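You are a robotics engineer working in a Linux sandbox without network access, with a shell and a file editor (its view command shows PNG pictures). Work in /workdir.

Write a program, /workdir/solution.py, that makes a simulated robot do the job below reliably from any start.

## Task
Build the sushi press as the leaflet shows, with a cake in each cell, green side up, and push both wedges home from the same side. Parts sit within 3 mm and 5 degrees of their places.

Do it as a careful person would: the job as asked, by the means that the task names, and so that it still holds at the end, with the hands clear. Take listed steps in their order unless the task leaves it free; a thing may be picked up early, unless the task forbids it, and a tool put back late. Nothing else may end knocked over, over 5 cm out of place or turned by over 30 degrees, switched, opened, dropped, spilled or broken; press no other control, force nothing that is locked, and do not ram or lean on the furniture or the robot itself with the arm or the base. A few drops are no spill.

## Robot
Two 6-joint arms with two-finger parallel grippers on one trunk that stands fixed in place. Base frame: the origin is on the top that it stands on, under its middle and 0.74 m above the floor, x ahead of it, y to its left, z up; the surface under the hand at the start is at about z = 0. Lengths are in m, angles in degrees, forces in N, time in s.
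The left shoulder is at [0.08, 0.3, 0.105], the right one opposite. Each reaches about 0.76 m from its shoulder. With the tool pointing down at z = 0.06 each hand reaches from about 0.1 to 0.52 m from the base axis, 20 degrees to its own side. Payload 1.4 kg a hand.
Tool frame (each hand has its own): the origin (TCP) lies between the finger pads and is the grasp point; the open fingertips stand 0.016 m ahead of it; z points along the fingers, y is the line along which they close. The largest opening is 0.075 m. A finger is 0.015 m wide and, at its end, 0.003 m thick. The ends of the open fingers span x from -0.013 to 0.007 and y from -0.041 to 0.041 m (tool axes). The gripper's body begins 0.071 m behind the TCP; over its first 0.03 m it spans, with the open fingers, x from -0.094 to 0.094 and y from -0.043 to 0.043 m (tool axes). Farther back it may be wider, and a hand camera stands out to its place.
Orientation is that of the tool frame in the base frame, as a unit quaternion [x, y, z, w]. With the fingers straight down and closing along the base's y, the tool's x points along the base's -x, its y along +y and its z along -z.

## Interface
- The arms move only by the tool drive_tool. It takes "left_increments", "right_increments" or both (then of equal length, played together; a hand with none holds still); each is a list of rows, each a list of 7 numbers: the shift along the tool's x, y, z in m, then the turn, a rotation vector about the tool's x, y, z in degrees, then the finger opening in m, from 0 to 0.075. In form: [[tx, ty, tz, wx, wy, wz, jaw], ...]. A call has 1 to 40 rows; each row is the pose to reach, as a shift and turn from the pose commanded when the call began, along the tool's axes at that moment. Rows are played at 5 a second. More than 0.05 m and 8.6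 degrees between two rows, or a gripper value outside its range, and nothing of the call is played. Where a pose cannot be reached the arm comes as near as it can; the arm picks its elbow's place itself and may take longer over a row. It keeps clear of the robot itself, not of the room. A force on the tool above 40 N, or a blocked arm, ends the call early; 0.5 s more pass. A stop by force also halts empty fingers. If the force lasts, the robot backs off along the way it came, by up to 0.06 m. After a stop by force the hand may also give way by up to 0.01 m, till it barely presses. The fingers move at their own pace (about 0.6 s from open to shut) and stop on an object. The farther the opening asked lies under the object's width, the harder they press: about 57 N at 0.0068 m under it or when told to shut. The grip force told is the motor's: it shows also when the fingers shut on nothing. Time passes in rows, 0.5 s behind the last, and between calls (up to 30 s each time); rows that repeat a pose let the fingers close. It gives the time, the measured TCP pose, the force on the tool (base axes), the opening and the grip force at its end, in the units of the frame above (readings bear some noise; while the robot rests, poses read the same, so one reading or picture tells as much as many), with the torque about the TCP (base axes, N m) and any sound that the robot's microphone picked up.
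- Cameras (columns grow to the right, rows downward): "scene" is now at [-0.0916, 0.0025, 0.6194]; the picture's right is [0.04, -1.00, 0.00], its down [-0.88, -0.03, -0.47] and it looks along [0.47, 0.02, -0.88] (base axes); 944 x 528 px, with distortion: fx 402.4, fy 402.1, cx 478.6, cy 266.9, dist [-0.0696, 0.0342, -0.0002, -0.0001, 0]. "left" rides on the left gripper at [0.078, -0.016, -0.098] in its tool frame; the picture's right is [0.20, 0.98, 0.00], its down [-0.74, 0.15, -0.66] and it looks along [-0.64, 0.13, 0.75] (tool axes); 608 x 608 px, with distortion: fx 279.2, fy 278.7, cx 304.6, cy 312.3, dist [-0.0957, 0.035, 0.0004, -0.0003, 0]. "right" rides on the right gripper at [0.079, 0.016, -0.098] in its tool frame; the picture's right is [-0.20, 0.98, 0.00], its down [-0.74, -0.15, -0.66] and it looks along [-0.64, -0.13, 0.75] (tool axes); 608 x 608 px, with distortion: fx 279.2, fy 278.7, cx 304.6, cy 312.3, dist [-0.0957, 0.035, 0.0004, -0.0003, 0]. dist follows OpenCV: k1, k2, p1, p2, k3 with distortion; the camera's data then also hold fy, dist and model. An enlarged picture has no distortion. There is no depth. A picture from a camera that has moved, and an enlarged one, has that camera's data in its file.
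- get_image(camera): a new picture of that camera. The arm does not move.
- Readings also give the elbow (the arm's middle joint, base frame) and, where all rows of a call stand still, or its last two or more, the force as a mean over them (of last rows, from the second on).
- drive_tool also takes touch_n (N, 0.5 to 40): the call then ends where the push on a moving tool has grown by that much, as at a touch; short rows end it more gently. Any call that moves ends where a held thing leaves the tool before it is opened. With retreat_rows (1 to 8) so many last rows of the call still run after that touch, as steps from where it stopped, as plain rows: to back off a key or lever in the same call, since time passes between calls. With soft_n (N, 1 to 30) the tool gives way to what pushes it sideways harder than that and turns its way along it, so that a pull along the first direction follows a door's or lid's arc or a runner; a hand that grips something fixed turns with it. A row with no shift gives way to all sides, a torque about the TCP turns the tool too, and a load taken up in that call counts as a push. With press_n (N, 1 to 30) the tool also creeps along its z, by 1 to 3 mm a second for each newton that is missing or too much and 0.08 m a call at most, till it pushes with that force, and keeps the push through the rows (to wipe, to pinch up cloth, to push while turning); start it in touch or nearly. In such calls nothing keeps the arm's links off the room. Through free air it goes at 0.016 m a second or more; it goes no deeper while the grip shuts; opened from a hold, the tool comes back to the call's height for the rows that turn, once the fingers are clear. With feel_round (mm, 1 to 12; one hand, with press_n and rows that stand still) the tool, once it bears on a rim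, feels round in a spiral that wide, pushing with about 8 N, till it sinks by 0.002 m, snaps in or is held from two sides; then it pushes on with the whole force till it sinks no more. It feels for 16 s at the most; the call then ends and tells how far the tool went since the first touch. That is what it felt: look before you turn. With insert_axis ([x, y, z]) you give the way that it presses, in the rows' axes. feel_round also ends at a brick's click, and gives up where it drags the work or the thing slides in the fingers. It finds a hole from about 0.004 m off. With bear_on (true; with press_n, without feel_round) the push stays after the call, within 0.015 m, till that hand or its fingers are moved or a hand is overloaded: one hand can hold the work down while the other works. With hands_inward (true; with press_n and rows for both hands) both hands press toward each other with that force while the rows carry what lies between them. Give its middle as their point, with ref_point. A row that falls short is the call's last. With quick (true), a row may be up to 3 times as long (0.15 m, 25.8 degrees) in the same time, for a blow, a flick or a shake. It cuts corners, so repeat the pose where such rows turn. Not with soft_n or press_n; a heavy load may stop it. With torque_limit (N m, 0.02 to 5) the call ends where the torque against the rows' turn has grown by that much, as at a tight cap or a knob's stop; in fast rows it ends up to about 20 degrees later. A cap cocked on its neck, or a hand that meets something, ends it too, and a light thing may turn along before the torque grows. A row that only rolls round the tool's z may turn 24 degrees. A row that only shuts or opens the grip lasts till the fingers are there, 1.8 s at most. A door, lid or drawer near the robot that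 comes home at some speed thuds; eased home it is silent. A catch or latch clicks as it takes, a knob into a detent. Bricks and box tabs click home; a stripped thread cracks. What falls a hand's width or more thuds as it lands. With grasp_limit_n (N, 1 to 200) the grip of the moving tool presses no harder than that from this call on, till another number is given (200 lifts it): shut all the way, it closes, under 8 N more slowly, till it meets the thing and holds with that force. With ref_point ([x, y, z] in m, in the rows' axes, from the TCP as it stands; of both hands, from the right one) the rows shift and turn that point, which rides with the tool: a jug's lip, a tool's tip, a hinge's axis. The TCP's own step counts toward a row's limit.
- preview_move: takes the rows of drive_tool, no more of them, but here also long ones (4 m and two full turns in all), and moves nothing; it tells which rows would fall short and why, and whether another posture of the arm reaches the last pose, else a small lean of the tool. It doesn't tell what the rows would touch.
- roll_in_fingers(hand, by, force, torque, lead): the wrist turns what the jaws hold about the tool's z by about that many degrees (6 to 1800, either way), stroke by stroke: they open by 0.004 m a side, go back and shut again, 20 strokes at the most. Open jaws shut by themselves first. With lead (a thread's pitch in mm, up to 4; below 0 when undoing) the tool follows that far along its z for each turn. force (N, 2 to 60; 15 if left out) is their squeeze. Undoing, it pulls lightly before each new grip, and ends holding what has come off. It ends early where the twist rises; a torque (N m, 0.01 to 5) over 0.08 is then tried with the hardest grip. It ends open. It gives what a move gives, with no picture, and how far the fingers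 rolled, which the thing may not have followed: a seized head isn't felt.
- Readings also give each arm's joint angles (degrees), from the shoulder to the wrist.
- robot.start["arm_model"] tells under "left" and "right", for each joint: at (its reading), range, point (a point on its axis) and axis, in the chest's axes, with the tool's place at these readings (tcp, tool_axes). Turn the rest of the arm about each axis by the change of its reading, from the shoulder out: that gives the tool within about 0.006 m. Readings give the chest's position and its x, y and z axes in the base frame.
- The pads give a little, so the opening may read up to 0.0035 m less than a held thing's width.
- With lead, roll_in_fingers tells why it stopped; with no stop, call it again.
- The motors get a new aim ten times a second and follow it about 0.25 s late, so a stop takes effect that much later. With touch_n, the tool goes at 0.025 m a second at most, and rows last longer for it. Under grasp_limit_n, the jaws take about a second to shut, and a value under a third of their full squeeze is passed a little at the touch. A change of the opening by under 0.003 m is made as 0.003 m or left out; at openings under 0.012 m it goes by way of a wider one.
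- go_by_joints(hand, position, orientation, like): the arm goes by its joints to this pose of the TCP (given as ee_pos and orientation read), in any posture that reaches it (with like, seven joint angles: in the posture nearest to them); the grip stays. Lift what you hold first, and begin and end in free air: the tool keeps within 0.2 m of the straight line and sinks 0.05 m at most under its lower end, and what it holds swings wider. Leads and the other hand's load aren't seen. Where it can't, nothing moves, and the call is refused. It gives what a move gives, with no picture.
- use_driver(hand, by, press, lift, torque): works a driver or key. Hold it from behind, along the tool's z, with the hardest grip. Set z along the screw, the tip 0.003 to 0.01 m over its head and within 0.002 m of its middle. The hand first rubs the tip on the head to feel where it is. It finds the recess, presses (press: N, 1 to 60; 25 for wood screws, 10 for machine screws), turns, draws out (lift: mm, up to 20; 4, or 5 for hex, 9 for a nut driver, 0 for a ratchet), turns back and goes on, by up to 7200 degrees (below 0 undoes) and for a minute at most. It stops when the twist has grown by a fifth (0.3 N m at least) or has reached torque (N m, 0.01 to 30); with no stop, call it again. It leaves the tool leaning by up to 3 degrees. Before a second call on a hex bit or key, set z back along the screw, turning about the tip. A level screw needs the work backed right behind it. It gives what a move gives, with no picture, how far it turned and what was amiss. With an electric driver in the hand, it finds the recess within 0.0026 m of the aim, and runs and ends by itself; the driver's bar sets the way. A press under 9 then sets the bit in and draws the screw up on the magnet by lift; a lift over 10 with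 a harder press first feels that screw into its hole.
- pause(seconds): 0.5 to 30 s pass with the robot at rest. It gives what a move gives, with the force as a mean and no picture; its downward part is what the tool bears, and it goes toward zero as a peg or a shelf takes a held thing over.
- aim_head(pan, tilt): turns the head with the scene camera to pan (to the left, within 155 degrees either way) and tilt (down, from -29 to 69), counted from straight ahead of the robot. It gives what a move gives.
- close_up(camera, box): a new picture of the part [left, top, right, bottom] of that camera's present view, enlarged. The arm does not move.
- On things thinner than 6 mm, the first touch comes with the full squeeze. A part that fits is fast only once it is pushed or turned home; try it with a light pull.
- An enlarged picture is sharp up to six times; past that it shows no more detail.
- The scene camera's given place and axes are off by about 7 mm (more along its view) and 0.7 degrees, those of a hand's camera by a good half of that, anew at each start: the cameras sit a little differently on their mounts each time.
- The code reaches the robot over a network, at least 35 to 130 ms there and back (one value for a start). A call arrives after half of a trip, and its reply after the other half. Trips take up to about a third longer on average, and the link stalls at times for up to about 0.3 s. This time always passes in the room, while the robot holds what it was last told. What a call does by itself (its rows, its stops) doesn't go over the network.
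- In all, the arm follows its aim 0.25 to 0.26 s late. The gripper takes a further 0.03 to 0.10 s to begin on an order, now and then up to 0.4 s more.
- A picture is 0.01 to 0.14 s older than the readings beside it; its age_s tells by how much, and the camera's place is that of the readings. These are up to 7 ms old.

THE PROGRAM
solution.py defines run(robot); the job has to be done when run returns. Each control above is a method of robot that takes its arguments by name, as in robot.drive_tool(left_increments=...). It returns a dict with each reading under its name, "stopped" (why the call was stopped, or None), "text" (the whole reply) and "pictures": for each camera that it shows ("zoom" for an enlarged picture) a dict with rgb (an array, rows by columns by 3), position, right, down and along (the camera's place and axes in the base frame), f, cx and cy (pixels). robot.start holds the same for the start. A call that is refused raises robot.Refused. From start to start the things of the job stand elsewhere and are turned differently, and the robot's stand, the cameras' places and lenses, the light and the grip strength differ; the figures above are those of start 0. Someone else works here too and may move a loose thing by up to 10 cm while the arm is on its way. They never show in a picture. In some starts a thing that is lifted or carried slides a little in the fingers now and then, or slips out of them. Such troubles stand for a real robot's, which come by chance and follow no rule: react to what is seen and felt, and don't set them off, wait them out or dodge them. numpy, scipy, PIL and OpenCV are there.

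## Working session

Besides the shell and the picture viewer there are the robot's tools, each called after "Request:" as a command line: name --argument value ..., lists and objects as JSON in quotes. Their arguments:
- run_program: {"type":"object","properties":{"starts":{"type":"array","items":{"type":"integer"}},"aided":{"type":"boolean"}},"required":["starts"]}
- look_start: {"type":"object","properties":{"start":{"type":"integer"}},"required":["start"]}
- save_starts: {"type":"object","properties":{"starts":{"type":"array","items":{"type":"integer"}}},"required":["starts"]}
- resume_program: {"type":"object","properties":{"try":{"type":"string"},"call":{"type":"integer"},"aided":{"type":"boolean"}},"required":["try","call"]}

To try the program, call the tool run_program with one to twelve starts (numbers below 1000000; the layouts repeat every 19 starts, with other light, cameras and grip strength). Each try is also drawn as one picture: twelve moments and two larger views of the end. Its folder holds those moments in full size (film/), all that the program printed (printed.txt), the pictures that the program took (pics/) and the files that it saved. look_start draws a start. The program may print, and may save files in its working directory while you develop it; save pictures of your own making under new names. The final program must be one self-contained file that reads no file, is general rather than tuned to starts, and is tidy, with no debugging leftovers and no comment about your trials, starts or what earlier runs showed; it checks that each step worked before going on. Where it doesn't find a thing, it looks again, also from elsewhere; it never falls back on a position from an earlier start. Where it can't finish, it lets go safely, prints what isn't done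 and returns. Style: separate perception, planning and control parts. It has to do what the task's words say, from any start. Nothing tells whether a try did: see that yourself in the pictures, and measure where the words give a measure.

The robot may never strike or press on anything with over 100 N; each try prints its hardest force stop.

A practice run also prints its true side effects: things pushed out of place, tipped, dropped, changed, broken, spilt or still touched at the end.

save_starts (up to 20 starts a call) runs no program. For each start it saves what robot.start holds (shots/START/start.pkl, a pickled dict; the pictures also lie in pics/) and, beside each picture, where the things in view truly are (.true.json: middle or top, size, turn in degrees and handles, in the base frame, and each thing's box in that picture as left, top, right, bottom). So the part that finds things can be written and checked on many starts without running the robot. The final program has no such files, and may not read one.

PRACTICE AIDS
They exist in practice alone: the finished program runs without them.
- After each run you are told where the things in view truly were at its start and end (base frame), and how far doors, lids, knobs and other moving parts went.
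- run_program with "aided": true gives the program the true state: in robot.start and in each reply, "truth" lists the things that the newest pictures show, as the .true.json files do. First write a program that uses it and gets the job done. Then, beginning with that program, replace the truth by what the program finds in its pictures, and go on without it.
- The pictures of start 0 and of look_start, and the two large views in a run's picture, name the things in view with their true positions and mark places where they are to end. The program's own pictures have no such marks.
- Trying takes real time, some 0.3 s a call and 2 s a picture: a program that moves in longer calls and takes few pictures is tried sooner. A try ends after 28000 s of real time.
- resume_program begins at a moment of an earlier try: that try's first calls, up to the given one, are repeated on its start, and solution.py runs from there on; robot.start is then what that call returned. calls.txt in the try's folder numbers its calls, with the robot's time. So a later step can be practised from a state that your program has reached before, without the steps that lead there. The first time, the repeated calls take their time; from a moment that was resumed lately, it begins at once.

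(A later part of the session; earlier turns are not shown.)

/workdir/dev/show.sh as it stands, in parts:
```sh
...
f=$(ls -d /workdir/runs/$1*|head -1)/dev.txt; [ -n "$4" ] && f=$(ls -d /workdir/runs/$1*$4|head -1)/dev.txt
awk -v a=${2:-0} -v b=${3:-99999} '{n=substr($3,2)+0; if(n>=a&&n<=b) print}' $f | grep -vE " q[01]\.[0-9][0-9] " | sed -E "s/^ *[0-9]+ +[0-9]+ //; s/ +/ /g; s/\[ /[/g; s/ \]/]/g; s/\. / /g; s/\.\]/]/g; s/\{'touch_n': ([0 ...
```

Request:
run_program --starts '[2,4]' --aided true

```text
start 2: the program ran to its end; ended at 1434 s after 691 calls; force stops 0; side effects: none; picture: runs/026_start2/film.png
truly, at the start (base frame, m): sushi press base middle [0.325, -0.09, 0.07], turned -90.0 degrees; long mould wall middle [0.215, 0.212, 0.03], turned -90.0 degrees; thick end wall middle [0.504, 0.234, 0.019], turned -97.0 degrees; thin divider middle [0.373, 0.242, 0.027], turned 0.0 degrees; long mould wall middle [0.273, 0.212, 0.03], turned -90.0 degrees; thick end wall middle [0.197, 0.008, 0.019], turned -36.0 degrees; thin divider middle [0.373, 0.182, 0.027], turned 0.0 degrees; knotweed sushi cake middle [0.289, -0.479, 0.023], turned 139.0 degrees; knotweed sushi cake middle [0.383, -0.279, 0.023], turned 102.0 degrees; knotweed sushi cake middle [0.207, -0.242, 0.022], turned 70.0 degrees; pressing lid middle [0.296, -0.338, 0.027], turned -90.0 degrees; cross bar middle [0.182, -0.615, 0.007], turned -163.0 degrees; wedge middle [0.212, -0.128, 0.01], turned 8.0 degrees; wedge middle [0.365, -0.48, 0.018], turned 94.0 degrees; sushi cake board middle [0.319, -0.376, 0.004], turned -90.0 degrees; sushi mould board middle [0.315, 0.212, 0.008], turned -90.0 degrees
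truly, at the end (base frame, m): sushi press base middle [0.325, -0.09, 0.07], turned -90.0 degrees; long mould wall middle [0.292, -0.09, 0.044], turned -90.0 degrees; thick end wall middle [0.325, -0.004, 0.047], turned -180.0 degrees; thin divider middle [0.325, -0.118, 0.047], turned 0.0 degrees; long mould wall middle [0.358, -0.09, 0.044], turned -90.0 degrees; thick end wall middle [0.325, -0.176, 0.047], turned -180.0 degrees; thin divider middle [0.324, -0.062, 0.047], turned 0.0 degrees; pressing lid middle [0.324, -0.09, 0.077], turned -90.0 degrees; cross bar middle [0.325, -0.09, 0.103], turned -90.0 degrees; wedge middle [0.321, -0.212, 0.12], turned -90.0 degrees; wedge middle [0.31, 0.031, 0.12], turned -88.0 degrees; blue tea bowl middle [0.073, -0.788, 0.023], turned -90.0 degrees; side-handled teapot middle [0.028, -0.903, 0.031], turned -90.0 degrees; sushi cake board middle [0.319, -0.376, 0.004], turned -90.0 degrees
right cake: a cake is not to be found.
right cake: a cake is not to be found.
Pushing a wedge home: no free way for the right arm.
Pushing a wedge home: no free way for the right arm.
Pushing a wedge home: no free way for the right arm.
Not in place: left wedge.

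start 4: the program ran to its end; ended at 732 s after 330 calls; force stops 0; side effects: none; picture: runs/026_start4/film.png
truly, at the start (base frame, m): sushi press base middle [0.382, 0.0, 0.07], turned -92.0 degrees; long mould wall middle [0.274, 0.3, 0.03], turned -93.0 degrees; thick end wall middle [0.473, 0.186, 0.027], turned -157.0 degrees; thin divider middle [0.433, 0.321, 0.027], turned -3.0 degrees; long mould wall middle [0.332, 0.297, 0.03], turned -93.0 degrees; thick end wall middle [0.443, 0.49, 0.019], turned -34.0 degrees; thin divider middle [0.43, 0.261, 0.027], turned -3.0 degrees; knotweed sushi cake middle [0.25, -0.004, 0.015], turned -73.0 degrees; knotweed sushi cake middle [0.231, -0.471, 0.015], turned -109.0 degrees; knotweed sushi cake middle [0.495, -0.177, 0.023], turned 125.0 degrees; pressing lid middle [0.343, -0.254, 0.027], turned -90.0 degrees; cross bar middle [0.365, -0.4, 0.015], turned 0.0 degrees; wedge middle [0.165, -0.153, 0.01], turned 61.0 degrees; wedge middle [0.498, -0.262, 0.018], turned 64.0 degrees; sushi mould board middle [0.374, 0.295, 0.008], turned -93.0 degrees; sushi cake board middle [0.365, -0.292, 0.004], turned -90.0 degrees
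truly, at the end (base frame, m): sushi press base middle [0.382, 0.0, 0.07], turned -92.0 degrees; long mould wall middle [0.387, 0.004, 0.033], turned 90.0 degrees; thick end wall middle [0.473, 0.186, 0.027], turned -157.0 degrees; thin divider middle [0.433, 0.321, 0.027], turned -3.0 degrees; long mould wall middle [0.349, 0.004, 0.047], turned 88.0 degrees; thick end wall middle [0.192, 0.0, 0.019], turned 120.0 degrees; thin divider middle [0.43, 0.261, 0.027], turned -3.0 degrees; knotweed sushi cake middle [0.25, -0.004, 0.015], turned -73.0 degrees; knotweed sushi cake middle [0.231, -0.471, 0.015], turned -109.0 degrees; knotweed sushi cake middle [0.495, -0.177, 0.023], turned 125.0 degrees; pressing lid middle [0.343, -0.254, 0.027], turned -90.0 degrees; cross bar middle [0.365, -0.4, 0.015], turned 0.0 degrees; wedge middle [0.165, -0.153, 0.01], turned 61.0 degrees; wedge middle [0.498, -0.262, 0.018], turned 64.0 degrees; blue tea bowl middle [0.027, -0.72, 0.023], turned -90.0 degrees; blue tea bowl middle [0.123, -0.688, 0.023], turned -90.0 degrees
The left end wall stuck short of its place.
The left end wall stuck short of its place.
The left end wall stuck short of its place.
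The left end wall stuck short of its place.
The left end wall stuck short of its place.
The left end wall stuck short of its place.
The left end wall does not sit in its place.
left end wall: the press is not where it was.
left end wall: the press is not where it was.
left end wall: the press is not where it was.
left end wall: the press is not where it was.
left end wall: the press is not where it was.
Not in place: left end wall, right end wall, left divider, right divider, middle cake, left cake, right cake, lid, bar, left wedge, right wedge.
```

```bash
cd /workdir && cat > dev/lg.sh <<'EOF'
#!/bin/bash
# lg.sh RUN [from to] [pattern]
r=$(ls -d runs/$1* | head -1)
awk -v a=${2:-0} -v b=${3:-99999} '{n=substr($3,2)+0; if(n>=a&&n<=b) print}' $r/dev.txt | grep -E "${4:-PICK|PUT|!!|seated|end$|again|survey|sweep}" | sed -E 's/^ *[0-9]+ +[0-9]+ //; s/ +/ /g; s/\[ /[/g; s/ \]/]/g; s/drop None //' | cut -c1-${W:-150}
EOF
chmod +x dev/lg.sh; dev/lg.sh 026_start4 0 999 | head -40; cat dev/show.sh
```

```text
#10 survey: missing {'cake': 2} cam [-0.9 -3.5 -9.5 -0.6 -0.2 0.]
#33 sweep missing {'cake': 2}
#53 sweep missing {'cake': 2}
#57 sweep missing {'cake': 2}
#62 sweep missing {'cake': 2}
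#65 sweep missing {'cake': 2}
#76 sweep missing {'cake': 2}
#86 sweep missing {'cake': 2}
#91 sweep missing {'cake': 1}
#95 sweep missing {'cake': 1}
#95 PICK far long wall left w10 tilt 30 cam-high jaw 36 g0.6 c0.1 at [277.6 305.4 49.2] 
#106 PUT left w10 tilt 60 cam-low jaw 26 g0.0 c0.1 at [185.4 14.1 107.7]
#116 PICK far long wall right w10 tilt 60 cam-high jaw 28 g1.9 c0.0 at [205.3 -20.8 159.7] 
#130 PUT right w10 tilt 31 cam-low jaw 20 g0.0 c2.2 drop 0.0 at [417.7 -56.8 61.5]
#144 seated True 0.59/278 [1.8 -0.3 0.3] TRUE [-0.2 0. 0.] 1.2 deg err [4. -0.7 0.3] yaw -92/88 tilt 1/180
#144 PICK near long wall left w10 tilt 15 cam-low jaw 28 g0.6 c0.0 at [335.3 298.1 47.9] 
#158 PUT left w10 tilt 15 cam-low jaw 20 g0.0 c0.1 drop 0.0 at [353.5 3.1 63.8]
#170 seated True 0.80/300 [-0.5 0.5 0.6] TRUE [-0.8 -0. 0.] 0.3 deg err [4.9 0.8 0.6] yaw -92/88 tilt 0/0
#170 PICK left end wall left w10 tilt 15 cam-low jaw 28 g1.7 c0.0 at [483.9 465.5 34.2] 
#183 PUT left w10 tilt 15 cam-low jaw 20 g0.0 c2.7 drop 0.008 at [436.1 85.5 70.]
#196 !! The left end wall stuck short of its place.
#202 !! The left end wall stuck short of its place.
#214 !! The left end wall stuck short of its place.
#226 !! The left end wall stuck short of its place.
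#238 !! The left end wall stuck short of its place.
#245 !! The left end wall stuck short of its place.
#247 PUT left w10 tilt 20 cam-low jaw 20 g0.0 c1.0 drop 0.0 at [441.2 86.2 58.2]
#259 seated True 0.55/139 [-0.7 0.1 1.5] TRUE [0.2 -7. 15.] 4.0 deg err [11.4 1.8 -13.5] yaw 175/-4 tilt 2/12
#265 seated False 0.46/212 [0. -0. -0.] TRUE [0.2 -7. 15.] 0.0 deg err [11.2 1.1 -15.] yaw 178/-4 tilt 0/12
#268 seated True 0.46/212 [4.5 -0. 3.5] TRUE [0.2 -7. 15.] 6.3 deg err [11.1 -3.4 -11.5] yaw 178/-4 tilt 6/12
#268 !! The left end wall does not sit in its place.
#268 PICK left end wall left w10 tilt 9 cam-low jaw 28 g1.8 c1.5 at [436.4 80.5 63.6] 
#272 PICK left end wall right w10 tilt 24 cam-low jaw 28 g1.3 c0.2 at [374.9 83.8 80.2] [-16.2 2.4]
#287 !! left end wall: the press is not where it was.
#296 survey: missing {'cake': 2} cam [-0.9 -3.5 -9.5 -0.6 -0.2 0.]
#297 !! left end wall: the press is not where it was.
#302 survey: missing {'cake': 2} cam [-0.9 -3.5 -9.5 -0.6 -0.2 0.]
#303 !! left end wall: the press is not where it was.
#308 survey: missing {'cake': 2} cam [-0.9 -3.5 -9.5 -0.6 -0.2 0.]
#309 !! left end wall: the press is not where it was.
#!/bin/bash
# compact view of a run's log: show.sh run [from-call] [to-call]
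f=$(ls -d /workdir/runs/$1*|head -1)/dev.txt; [ -n "$4" ] && f=$(ls -d /workdir/runs/$1*$4|head -1)/dev.txt
awk -v a=${2:-0} -v b=${3:-99999} '{n=substr($3,2)+0; if(n>=a&&n<=b) print}' $f | grep -vE " q[01]\.[0-9][0-9] " | sed -E "s/^ *[0-9]+ +[0-9]+ //; s/ +/ /g; s/\[ /[/g; s/ \]/]/g; s/\. / /g; s/\.\]/]/g; s/\{'touch_n': ([0-9]+)\.0\}/T\1/; s/ mount .*//; s/-0 /0 /g; s/-0\]/0]/g" | cut -c1-${W:-170}
```

```bash
cd /workdir && dev/lg.sh 026_start2 0 999 "PICK|!!|seated|end$|again|survey|sweep"
```

```text
#10 survey: missing {'cake board': 1, 'lid': 1, 'bar': 1, 'cake': 1} cam [0. -1. -4. 0.4 -0.3 0.2]
#30 sweep missing {'cake': 1, 'lid': 1}
#53 sweep missing {'cake': 1, 'lid': 1}
#60 sweep missing {'cake': 1, 'lid': 1}
#66 sweep missing {'cake': 1, 'lid': 1}
#70 sweep missing {'cake': 1, 'lid': 1}
#76 sweep missing {'cake': 1, 'lid': 1}
#80 sweep missing {'cake': 1, 'lid': 1}
#90 sweep missing {'cake': 1, 'lid': 1}
#100 sweep missing {'cake': 1, 'lid': 1}
#109 sweep missing {'cake': 1, 'lid': 1}
#115 sweep missing {'cake': 1, 'lid': 1}
#115 PICK far long wall left w10 tilt 15 cam-low jaw 28 g1.9 c0.0 at [262.7 273.6 48.5] 
#142 seated True 0.83/271 [0.2 -0.3 0.1] TRUE [0. -0. 0.] 0.5 deg err [-7.9 6.8 0.1] yaw 91/-90 tilt 0/0
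#142 PICK near long wall left w10 tilt 45 cam-low jaw 36 g0.6 c0.0 at [205.1 219.3 48.4] 
#163 PICK near long wall right w10 tilt 45 cam-high jaw 36 g0.6 c0.0 at [106.8 -96.2 106.9] 
#173 PICK near long wall left w10 tilt 45 cam-high jaw 36 g0.6 c0.0 at [134.9 -80. 107.1] 
#206 seated True 0.75/338 [-1.2 0.2 0.3] TRUE [0. -0. 0.] 0.3 deg err [-7.4 7.6 0.3] yaw -89/-90 tilt 0/0
#206 PICK left end wall left w10 tilt 15 cam-low jaw 28 g1.7 c0.0 at [498.6 287.7 34.3] 
#233 seated True 0.88/114 [0.8 0.2 0.5] TRUE [1. 1. 0.] 0.3 deg err [-9. 6.8 0.5] yaw 0/-180 tilt 0/0
#233 PICK right end wall right w10 tilt 0 jaw 28 g1.0 c0.0 at [174.1 24.1 43.1] 
#261 seated True 0.90/115 [2.3 0.9 -0.3] TRUE [1. 1. 0.] 6.1 deg err [-7. 5.4 -0.3] yaw 1/-180 tilt 6/0
#265 seated True 0.88/189 [0.8 0.6 -0.1] TRUE [1. 1. 0.] 1.6 deg err [-7.3 6.9 -0.1] yaw 1/-180 tilt 2/0
#265 PICK left divider left w6 tilt 15 cam-low jaw 24 g0.6 c0.0 at [356.4 189.1 41.4] 
#300 seated True 0.84/175 [-0.5 -0.7 0.2] TRUE [0. -1. 0.] 0.2 deg err [-7.5 7.2 0.2] yaw 1/0 tilt 0/0
#300 PICK right divider left w6 tilt 30 cam-low jaw 24 g0.6 c0.0 at [362.6 249.2 41.5] 
#328 seated True 0.77/172 [-0. -0.5 -0.1] TRUE [-0. 0. 0.] 0.1 deg err [-7.9 6.7 -0.1] yaw 0/0 tilt 0/0
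#328 PICK middle cake right w50 tilt 0 jaw 68 g0.6 c0.0 at [290.5 -478.1 33.2] 
#335 PICK middle cake right w50 tilt 1 jaw 68 g0.6 c0.0 at [288.7 -473.8 42.8] 
#356 seated True 0.79/163 [0.7 -1.5 1.3] TRUE [0. -2. 0.2] 1.3 deg err [-7.1 6. 1.2] yaw -90/-90 tilt 1/0
#356 PICK left cake right w50 tilt 0 jaw 68 g0.7 c0.0 at [380.1 -263. 33.1] 
#361 PICK left cake right w50 tilt 1 jaw 68 g0.7 c0.0 at [376.8 -260.1 41.6] 
#383 seated True 0.75/182 [0. -0.9 1.9] TRUE [-1. -1. 0.2] 0.9 deg err [-7.9 5.6 1.7] yaw -90/-90 tilt 1/0
#390 survey: missing {'bar': 1, 'cake': 1} cam [0. -1. -4. 0.4 -0.3 0.2]
#393 sweep missing {'cake': 1}
#396 sweep missing {'cake': 1}
#401 sweep missing {'cake': 1}
#411 sweep missing {'cake': 1}
#414 sweep missing {'cake': 1}
#417 sweep missing {'cake': 1}
#421 sweep missing {'cake': 1}
#429 sweep missing {'cake': 1}
#433 sweep missing {'cake': 1}
#436 sweep missing {'cake': 1}
#443 sweep missing {'cake': 1}
#443 !! right cake: a cake is not to be found.
#449 survey: missing {'bar': 1, 'cake': 1} cam [0. -1. -4. 0.4 -0.3 0.2]
#452 sweep missing {'cake': 1}
#455 sweep missing {'cake': 1}
#460 sweep missing {'cake': 1}
#469 sweep missing {'cake': 1}
#474 sweep missing {'cake': 1}
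#479 sweep missing {'cake': 1}
#489 sweep missing {'cake': 1}
#492 sweep missing {'cake': 1}
#503 sweep missing {'cake': 1}
#509 sweep missing {'cake': 1}
#512 sweep missing {'cake': 1}
#512 !! right cake: a cake is not to be found.
#523 survey: missing {'bar': 1} cam [0. -1. -4. 0.4 -0.3 0.2]
#526 sweep missing {}
#526 PICK right cake right w50 tilt 0 jaw 68 g0.7 c0.0 at [201.2 -245.7 33.] 
#555 seated True 0.95/96 [-0.8 -1.2 1.] TRUE [-2. -1. 0.2] 2.2 deg err [-7.4 5.5 0.8] yaw 89/90 tilt 1/0
#555 PICK lid right w16 tilt 0 jaw 42 g1.1 c0.0 at [295.4 -333. 45.3] 
#581 seated True 0.76/566 [0. -0.7 -0.] TRUE [0. -1. 0.] 1.0 deg err [-7.3 6.6 -0.] yaw 90/-90 tilt 1/0
#581 PICK bar right w30 tilt 15 cam-low jaw 48 g0.9 c0.5 at [161.7 -618.6 21.1] 
#587 PICK bar right w30 tilt 15 cam-low jaw 48 g0.9 c0.5 at [174.3 -613.5 21.2] 
#613 seated True 0.80/397 [0.6 -0.6 1.1] TRUE [0. 0. -0.] 1.6 deg err [-8.2 6.1 1.1] yaw 90/-90 tilt 2/0
#613 PICK left wedge right w14 tilt 14 cam-high jaw 32 g0.7 c0.4 at [387.6 -475.5 20.7] 
#641 seated True 0.72/228 [0.6 -6.2 0.] TRUE [1. -7.8 0.3] 0.9 deg err [-7. 7. -0.2] yaw -89/-90 tilt 1/7
#641 PICK right wedge right w14 tilt 16 cam-low jaw 32 g0.7 c0.3 at [208.4 -146.1 21.6] 
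#667 seated True 0.70/182 [0.4 -6.4 0.5] TRUE [0. -6.8 1.3] 6.7 deg err [-6.3 6.2 -0.8] yaw -90/-89 tilt 7/7
#671 seated True 0.67/241 [0.4 -6.3 0.5] TRUE [0. -6.8 1.3] 5.7 deg err [-6.1 6.2 -0.8] yaw -89/-89 tilt 6/7
#684 seated True 0.67/210 [0.3 0.3 -0.] TRUE [0. 0.2 0.3] 1.0 deg err [-6.6 6.3 -0.3] yaw -90/-90 tilt 1/0
#684 !! Pushing a wedge home: no free way for the right arm.
#686 seated True 0.67/209 [0.3 0.3 -0.] TRUE [0. 0.2 0.3] 0.9 deg err [-6.6 6.3 -0.3] yaw -90/-90 tilt 1/0
#686 !! Pushing a wedge home: no free way for the right arm.
#688 seated True 0.67/209 [0.3 0.3 0.] TRUE [0. 0.2 0.3] 0.9 deg err [-6.6 6.3 -0.2] yaw -90/-90 tilt 1/0
#688 !! Pushing a wedge home: no free way for the right arm.
#690 seated True 0.68/208 [0.3 0.3 0.] TRUE [0. 0.2 0.3] 0.9 deg err [-6.6 6.3 -0.2] yaw -90/-90 tilt 1/0
#691 !! Not in place: left wedge.
#691 end
```

```bash
cd /workdir && cat src/30_vision.py
```

```text
# ======================================================================================
# Perception: pictures, and fitting shapes to their edges
# ======================================================================================
class Node:
    """Something whose pose is estimated: a camera, or a body with a shape. It may ride on another node."""

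    def __init__(self, local, shape=None, carrier=None):
        self.local, self.shape, self.carrier = local, shape, carrier

    @property
    def T(self):
        return self.local if self.carrier is None else self.carrier.T @ self.local

    @T.setter
    def T(self, T):
        self.local = T if self.carrier is None else inverse(self.carrier.T) @ T

    def ride_on(self, carrier):
        T = self.T
        self.carrier = carrier
        self.T = T


def told_pose(picture):
    u, _, vt = np.linalg.svd(np.column_stack([picture['right'], picture['down'], picture['along']]))
    return pose(picture['position'], u @ vt)


# Colour of each material against the table's: mean, deviation and correlations of log(R/G), log(G/B) and log(G).
# Pale wood looks warmer in the shade of other wood.
COLOURS = ((PALE, 1.0, (0.16, 0.30, 0.05), (0.027, 0.038, 0.27), (0.84, -0.65, -0.49)),
           (PALE, 0.3, (0.26, 0.44, -0.4), (0.04, 0.07, 0.35), (0.8, -0.55, -0.55)),
           (ORANGE, 1.0, (0.40, 0.44, -0.53), (0.05, 0.08, 0.27), (0.87, -0.22, -0.2)),
           (DARK, 1.0, (0.29, 0.22, -0.9), (0.062, 0.087, 0.33), (0.91, -0.61, -0.63)),
           (BOARD, 1.0, (0.18, 0.14, -0.61), (0.028, 0.039, 0.24), (0.82, -0.53, -0.53)),
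           (GREEN, 1.0, (0.0, 0.49, 0.02), (0.046, 0.1, 0.18), (-0.23, -0.29, -0.37)),
           (GREEN, 0.2, (0.05, 0.68, -0.6), (0.05, 0.13, 0.35), (0.0, -0.3, -0.4)),
           (RICE, 1.0, (0.045, 0.067, -0.1), (0.037, 0.051, 0.3), (0.91, -0.65, -0.71)),
           (TABLE, 1.0, (0.0, 0.0, -0.05), (0.018, 0.02, 0.17), (0.67, -0.45, -0.4)))
MISTAKEN_FOR = {OTHER: dict.fromkeys(range(8), 1.0), PALE: {RICE: 0.3}, ORANGE: {DARK: 0.7, BOARD: 0.4},
                DARK: {ORANGE: 0.6, BOARD: 0.6, OTHER: 0.4}, BOARD: {DARK: 0.6, RICE: 0.4}, GREEN: {PALE: 0.4},
                RICE: {TABLE: 0.9, OTHER: 0.5}, TABLE: {RICE: 0.9}}
LIKENESS = np.array([[1.0 if a == b else MISTAKEN_FOR[a].get(b, 0.0) for b in range(8)] for a in range(8)], np.float32)
# How little the colour of a polished material says in a camera that may face the window.
GLOSS = np.array([{DARK: 0.55, ORANGE: 0.25}.get(material, 0.0) for material in range(8)])


def material_chances(rgb, white):
    """For each pixel, the chance of each material. An overexposed red or green may be brighter than it reads."""
    logs = np.log((rgb + 4) / (white + 4)).astype(np.float32)
    features = logs @ np.array([[1, 0, 0], [-1, 1, 1], [0, -1, 0]], np.float32)
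    clipped = (rgb > (242, 242, 999)) & (rgb[..., 2:] < 228)
    density = np.zeros(rgb.shape[:2] + (8,), np.float32)
    density[..., OTHER] = 2.0
    for material, weight, mean, deviation, (a, b, c) in COLOURS:
        covariance = np.outer(deviation, deviation) * [[1, a, b], [a, 1, c], [b, c, 1]] + np.diag([0.01, 0.01, 0.1]) ** 2
        root = np.linalg.inv(np.linalg.cholesky(covariance))
        errors = features - np.float32(mean)
        errors[clipped] = np.maximum(errors[clipped], -0.8 * np.broadcast_to(np.float32(deviation), errors.shape)[clipped])
        density[..., material] += weight * np.linalg.det(root) * (1 + ((errors @ root.T.astype(np.float32)) ** 2).sum(-1) / 4) ** -3.5
    return density / density.sum(-1, keepdims=True)


class View:
    """An enlarged picture, the camera node that took it, and the parts of the robot that hid things in it."""

    def __init__(self, picture, camera, screens, slack, glare=False):
        self.camera, self.screens, self.slack, self.glare = camera, list(screens), slack, glare
        self.focal = np.full(2, float(picture['f']))
        self.middle = np.array([picture['cx'], picture['cy']], float) - 0.5
        self.rgb = np.ascontiguousarray(picture['rgb'][..., :3])
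        self.size = np.array(self.rgb.shape[1::-1])
        self.smooth = cv2.GaussianBlur(self.rgb.astype(np.float32), (0, 0), 0.7)
        self.coarse = cv2.GaussianBlur(self.smooth, (0, 0), 0.8)[::2, ::2]
        self.chances = self.likeness = None

    def table_colour(self):
        """The colour of the table: the least warm of the larger areas in front of the robot. None if too little shows."""
        rows, columns = np.indices(self.coarse.shape[:2])
        spots = self.on_level(2 * np.stack([columns, rows], -1), 0.0)
        near = (np.abs(spots[..., 0] - 0.27) < 0.2) & (np.abs(spots[..., 1]) < 0.4) & ~self.covered([], 10 * MM)
        colours = self.coarse[near & (self.coarse[..., 1] > 50)]
        if len(colours) < 2000:
            return None
        warmth = np.log(colours[:, 0] / np.maximum(colours[:, 2], 1))
        return np.median(colours[warmth < np.percentile(warmth, 10) + 0.12], axis=0)

    def classify(self, white):
        self.chances = material_chances(self.coarse, white)
        self.likeness = self.chances @ LIKENESS.T

    def look_up(self, layers, pixels, which):
        columns = np.clip((pixels[..., 0] * 0.5 + 0.5).astype(int), 0, layers.shape[1] - 1)
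        rows = np.clip((pixels[..., 1] * 0.5 + 0.5).astype(int), 0, layers.shape[0] - 1)
        return layers[rows, columns, which]

    def covered(self, bodies, margin):
        """The coarse pixels that the robot or these bodies cover."""
        mask, back = np.zeros(self.coarse.shape[:2], np.uint8), inverse(self.camera.T)
        for node, grow in [(b, margin) for b in bodies] + [(s, margin + self.slack) for s in self.screens]:
            for solid in node.shape.solids:
                local = apply(back @ node.T, solid.corners)
                if local[:, 2].max() > 0.02:
                    local[:, 2] = np.maximum(local[:, 2], 0.02)
                    outline = cv2.convexHull(np.clip(self.pixels(local) / 2, -2e4, 2e4).round().astype(np.int32))
                    cv2.fillConvexPoly(mask, outline, 1)
                    cv2.polylines(mask, [outline], True, 1, int(np.clip(grow * self.focal[0] / local[:, 2].mean(), 1, 100)))
        return mask > 0

    def pixels(self, local):
        return local[..., :2] / np.maximum(local[..., 2:], 1e-3) * self.focal + self.middle

    def project(self, points):
        return self.pixels(apply(inverse(self.camera.T), points))

    def inside(self, pixels, border=3):
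        return ((pixels > border) & (pixels < self.size - 1 - border)).all(-1)

    def shows(self, body):
        return self.inside(self.project(apply(body.T, body.shape.points[::8]))).any()

    def rays(self, pixels):
        flat = (np.asarray(pixels, float) - self.middle) / self.focal
        return np.concatenate([flat, np.ones_like(flat[..., :1])], -1) @ self.camera.T[:3, :3].T

    def on_level(self, pixels, height):
        rays, eye = self.rays(pixels), self.camera.T[:3, 3]
        return eye + rays * ((height - eye[2]) / np.minimum(rays[..., 2:], -1e-3))

    def unhidden(self, points, bodies):
        eye = self.camera.T[:3, 3]
        seen = in_sight(eye, points, bodies, -0.1 * MM)
        seen[seen] = in_sight(eye, points[seen], self.screens, self.slack)
        return seen

    def materials_toward(self, points, bodies):
        """The material of the first body that each ray through the points meets."""
        nearest, materials = np.full(len(points), np.inf), np.full(len(points), TABLE)
        for body in in_the_way(bodies, self.camera.T[:3, 3], points):
            share, which = body.shape.entry(body.T, self.camera.T[:3, 3], points)
            materials = np.where(share < nearest, body.shape.materials[which], materials)
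            nearest = np.minimum(share, nearest)
        return materials


def in_the_way(nodes, eye, points):
    """The nodes that the rays from the eye through the points may meet."""
    if not len(points) or not nodes:
        return []
    rays = (points - eye) / np.linalg.norm(points - eye, axis=1, keepdims=True)
    centres = np.array([apply(node.T, node.shape.centre) for node in nodes]) - eye
    reach = np.array([node.shape.radius for node in nodes]) + 6 * MM
    met = (centres ** 2).sum(1) - np.maximum((rays @ centres.T).max(0), 0) ** 2 < reach ** 2
    return [node for node, near in zip(nodes, met) if near]


def in_sight(eye, points, nodes, grow):
    """Which points the nodes, grown by that much, leave in sight of the eye."""
    seen = np.ones(len(points), bool)
    for node in in_the_way(nodes, eye, points):
        seen[seen] = node.shape.entry(node.T, eye, points[seen], grow)[0] > 1
    return seen


def sample(image, pixels):
    grid = pixels.reshape(len(pixels), -1, 2).astype(np.float32)
    values = cv2.remap(image, grid, None, cv2.INTER_LINEAR, borderMode=cv2.BORDER_REPLICATE)
    return values.reshape(*pixels.shape[:-1], *image.shape[2:])


EDGE_RADIUS = 0.6 * MM


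class Trace:
    """The visible edge points of one body in one view, and the picture's edges near them."""

    def __init__(self, view, body, bodies, most=700):
        self.view, self.body = view, body
        shape, T = body.shape, inverse(view.camera.T) @ body.T
        local = apply(T, shape.points)
        rays = local / np.linalg.norm(local, axis=1, keepdims=True)
        facing = -np.einsum('nki,ni->nk', shape.normals @ T[:3, :3].T, rays)
        end_on = np.abs(((shape.tangents @ T[:3, :3].T) * rays).sum(1)) > 0.97
        shown = (facing.max(1) > 0) & ~end_on & ~(shape.blunt & (facing.min(1) > 0))
        keep = np.nonzero((local[:, 2] > 0.02) & view.inside(view.pixels(local)) & shown)[0]
        keep = keep[::max(1, len(keep) // (2 * most))]
        keep = keep[view.unhidden(apply(body.T, shape.points[keep]), bodies)]
        self.index = keep[::max(1, round(len(keep) / most))]
        self.facing = facing[self.index]
        self.points = self._rounded(rays[self.index] @ T[:3, :3])
        self.grain = float(np.clip(0.35 * MM * view.focal[0] / np.median(local[:, 2]), 1.0, 2.5))
        if len(self.index):
            self._expect(bodies)

    def _rounded(self, rays):
        """Where the edges show, as they are a little rounded: outlines where the rays graze them, creases midway."""
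        shape = self.body.shape
        normals, tangents = shape.normals[self.index], shape.tangents[self.index]
        outward, grazed = normals.sum(1), np.cross(tangents, rays)
        shown = np.where(self.facing.min(1, keepdims=True) < 0, grazed * (grazed * outward).sum(1, keepdims=True), outward)
        shown /= np.linalg.norm(shown, axis=1, keepdims=True) + 1e-12
        axis = outward / np.maximum(1 + (normals[:, 0] * normals[:, 1]).sum(1, keepdims=True), 0.5)
        return shape.points[self.index] + EDGE_RADIUS * shape.convex[self.index, None] * (shown - axis)

    def _frame(self):
        """Each point's pixel, the edge's direction there and its pixels to the mm."""
        view, T = self.view, inverse(self.view.camera.T) @ self.body.T
        origin = view.pixels(apply(T, self.points))
        along = view.pixels(apply(T, self.points + MM * self.body.shape.tangents[self.index])) - origin
        scale = np.linalg.norm(along, axis=1, keepdims=True)
        return origin, along / scale, scale

    def _expect(self, bodies):
        """What should show on the inner and on the outer side of each point."""
        view, shape, rows = self.view, self.body.shape, np.arange(len(self.index))
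        origin, along, _ = self._frame()
        front, across = self.facing.argmax(1), along[:, ::-1] * (1, -1)
        inward = view.project(apply(self.body.T, self.points + MM * shape.flanks[self.index, front])) - origin
        self.inward = np.sign((inward * across).sum(1))
        self.inner = shape.flank_materials[self.index][rows, front]
        beside = view.camera.T[:3, 3] + view.rays(origin - 3 * self.inward[:, None] * across)
        self.alike = view.materials_toward(beside, bodies) == self.inner

    def _colour_weights(self, grid):
        """How well the colours on both sides of each place across the edge suit it."""
        step, material = 3 * self.inward[:, None, None] * self.across[:, None], self.inner[:, None]
        inner = self.view.look_up(self.view.likeness, grid + step, material)
        outer = np.where(self.alike[:, None], self.view.look_up(self.view.likeness, grid - step, material),
                         1 - 0.85 * self.view.look_up(self.view.chances, grid - step, material))
        least = 0.15 + self.view.glare * GLOSS[material]
        return least + (1 - least) * inner * outer

    def measure(self, reach):
        """Looks across each edge point, that many pixels both ways."""
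        view = self.view
        self.origin, along, scale = self._frame()
        self.across = along[:, ::-1] * (1, -1)
        steps = np.arange(-reach - 2, reach + 3)
        grid = self.origin[:, None] + steps[:, None] * self.across[:, None]
        aside = (np.clip(0.8 * scale, 1.0, 3.0) * along)[:, None]
        rows = [sample(view.smooth, grid + k * aside) for k in (-1, 0, 1)]
        profile = sum(rows) / 3
        slope = np.linalg.norm(profile[:, 2:] - profile[:, :-2], axis=2) / 2
        drift = np.linalg.norm(rows[2] - rows[0], axis=2)[:, 1:-1] / (2 * np.linalg.norm(aside, axis=2))
        contrast = np.maximum(slope - drift, 0) / (profile[:, 1:-1].mean(2) + 40)
        before, here, after = slope[:, :-2], slope[:, 1:-1], slope[:, 2:]
        strength = np.where((here >= before) & (here > after), contrast[:, 1:-1], 0)
        self.strength = strength ** 2 / (strength ** 2 + 0.025 ** 2) * self._colour_weights(grid[:, 2:-2])
        self.offsets = steps[2:-2] + np.clip((after - before) / np.maximum(2 * (2 * here - before - after), 1e-6), -0.5, 0.5)
        best = np.argsort(-self.strength, axis=1)[:, :6]
        self.peak_strength = np.take_along_axis(self.strength, best, 1)
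        self.peak_offsets = np.take_along_axis(self.offsets, best, 1)

    def linearise(self):
        """How far each point has moved across its edge, and how that changes with the pose of each node concerned."""
        view, body = self.view, self.body
        T = inverse(view.camera.T) @ body.T
        local = apply(T, self.points)
        gone = ((view.pixels(local) - self.origin) * self.across).sum(1)
        g = self.across * view.focal / local[:, 2:]
        g = np.c_[g, -(g * local[:, :2]).sum(1) / local[:, 2]]
        h = g @ T[:3, :3]
        slopes = {body: np.c_[h, np.cross(self.points, h)], view.camera: -np.c_[g, np.cross(local, g)]}
        if body.carrier is not None:
            slopes[body.carrier] = slopes.get(body.carrier, 0) + slopes[body] @ adjoint(inverse(body.local))
        return gone, slopes

    def pull(self, gone, width):
        """The offset to the likely edge of each point, and how far it is to be trusted."""
        gaps = self.peak_offsets - gone[:, None]
        weights = self.peak_strength * np.exp(-0.5 * (gaps / (width * self.grain)) ** 2)
        total = weights.sum(1)
        return (weights * gaps).sum(1) / np.maximum(total, 1e-9), total / (total + 0.15), weights.max(1)


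def spread(shifts, turns, about=None):
    """The covariance of a pose from deviations (mm, degrees) along and round the axes of a frame given in its own."""
    C = np.diag(np.r_[np.broadcast_to(shifts, 3) * MM, np.broadcast_to(turns, 3) * DEG] ** 2)
    return C if about is None else adjoint(about) @ C @ adjoint(about).T


def adjoint(T):
    A = np.kron(np.eye(2), T[:3, :3])
    A[:3, 3:] = skew(T[:3, 3]) @ T[:3, :3]
    return A


class Prior:
    """What is known of a node's pose beforehand."""

    def __init__(self, node, covariance, mean=None):
        self.node, self.covariance, self.weight = node, covariance, np.linalg.inv(covariance)
        self.mean = node.T if mean is None else mean

    def error(self):
        return to_twist(inverse(self.mean) @ self.node.T)

    def cost(self):
        return float(self.error() @ self.weight @ self.error())


def noise(trace):
    """The deviation of one edge point in pixels, widened because neighbours err alike."""
    depth = np.linalg.norm(trace.view.camera.T[:3, 3] - trace.body.T[:3, 3])
    return (1.2 + 0.4 * MM * trace.view.focal[0] / max(depth, 0.1)) * max(1.0, len(trace.index) / 150) ** 0.5


def adjust(traces, priors, widths):
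    """Moves the nodes that have a prior till the edges fit; gives each node's covariance."""
    span = {prior.node: slice(6 * i, 6 * i + 6) for i, prior in enumerate(priors)}
    for width in widths:
        A, b = np.zeros((6 * len(span),) * 2), np.zeros(6 * len(span))
        for trace in traces:
            gone, slopes = trace.linearise()
            gap, trust, _ = trace.pull(gone, width)
            for node in span.keys() & slopes.keys():
                weighted = slopes[node].T * trust / (noise(trace) ** 2 + width ** 2)
                b[span[node]] += weighted @ gap
                for other in span.keys() & slopes.keys():
                    A[span[node], span[other]] += weighted @ slopes[other]
        for prior in priors:
            A[span[prior.node], span[prior.node]] += prior.weight
            b[span[prior.node]] -= prior.weight @ prior.error()
        step = np.linalg.solve(A, b)
        for node, part in span.items():
            node.T = node.T @ from_twist(step[part])
    C = np.linalg.inv(A)
    return {node: C[part, part] for node, part in span.items()}


def trace_all(pairs, bodies, reach, most=700):
    traces = [Trace(view, body, bodies, most) for view, body in pairs if view.shows(body)]
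    traces = [trace for trace in traces if len(trace.index) >= 6]
    for trace in traces:
        trace.measure(round(reach * trace.grain))
    return traces


def agreement(traces, width=1.2):
    """The share of the edge points that lie on an edge of the picture, and their number."""
    hits = [trace.pull(trace.linearise()[0], width)[2] / trace.body.shape.crispness for trace in traces]
    return (float(np.concatenate(hits).mean()), sum(map(len, hits))) if hits else (0.0, 0)


def refine(pairs, bodies, priors, reach=6):
    """Fits from a good start. Pairs are (view, body); bodies are all that may hide others."""
    traces = trace_all(pairs, bodies, reach)
    covariances = adjust(traces, priors, [reach / 2, reach / 3, 1.5, 1.5, 1.2, 1.2, 1.0, 1.0])
    return traces, covariances


def proposals(pairs, bodies, prior, count):
    """The likeliest distinct poses of one node within its prior."""
    node, root = prior.node, np.linalg.cholesky(prior.covariance)
    traces = trace_all(pairs, bodies, 1, max(60, 360 // len(pairs)))
    if not traces:
        return [node.T]
    J = np.vstack([trace.linearise()[1][node] for trace in traces]) @ root
    reach = int(np.clip(2.8 * np.percentile(np.linalg.norm(J, axis=1), 80), 6, 90))
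    for trace in traces:
        trace.measure(reach)
    strength = np.vstack([t.strength for t in traces])
    padded, rows = np.pad(strength, ((0, 0), (1, 1))), np.arange(len(J))
    rng = np.random.default_rng(0)
    draws = rng.normal(size=(2500, 6)) * rng.uniform(0.3, 1.4, (2500, 1))
    width = max(reach / 12, 1.5)
    while True:
        field = ndimage.grey_dilation(padded, structure=-0.35 * (np.arange(-int(2 * width), int(2 * width) + 1)[None] / width) ** 2)
        field = np.maximum(field, 0).astype(np.float32)
        columns = np.clip(np.rint(draws @ J.T).astype(int) + reach + 1, 0, 2 * reach + 2)
        score = field[rows, columns].mean(1) - 0.003 * (draws ** 2).sum(1)
        kept = []
        for i in np.argsort(-score)[:400]:
            if all(np.abs(J[::7] @ (draws[i] - k)).mean() > max(0.6 * width, 1.5) for k in kept):
                kept.append(draws[i])
            if len(kept) == 16:
                break
        if width <= 1.5:
            return [node.T @ from_twist(root @ k) for k in kept[:count]]
        jitter = np.linalg.cholesky(np.linalg.inv(J.T @ J / len(J) / (0.5 * width) ** 2 + 6 * np.eye(6)))
        draws = np.repeat(kept, 80, 0)
        draws += rng.normal(size=draws.shape) @ jitter.T * rng.uniform(0, 1.3, (len(draws), 1))
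        width = max(width / 1.7, 1.5)


def locate(pairs, bodies, prior, count=3):
    """Finds one node within its prior; gives the agreement, the number of edge points and the covariance."""
    node, results = prior.node, []
    for T in proposals(pairs, bodies, prior, count):
        node.T = T
        refine(pairs, bodies, [prior], 7)
        traces, covariances = refine(pairs, bodies, [prior], 4)
        share, number = agreement(traces)
        results.append((share - 0.002 * prior.cost(), share, number, covariances[node], node.T))
    _, share, number, covariance, node.T = max(results, key=lambda r: r[0])
    return share, number, covariance
```

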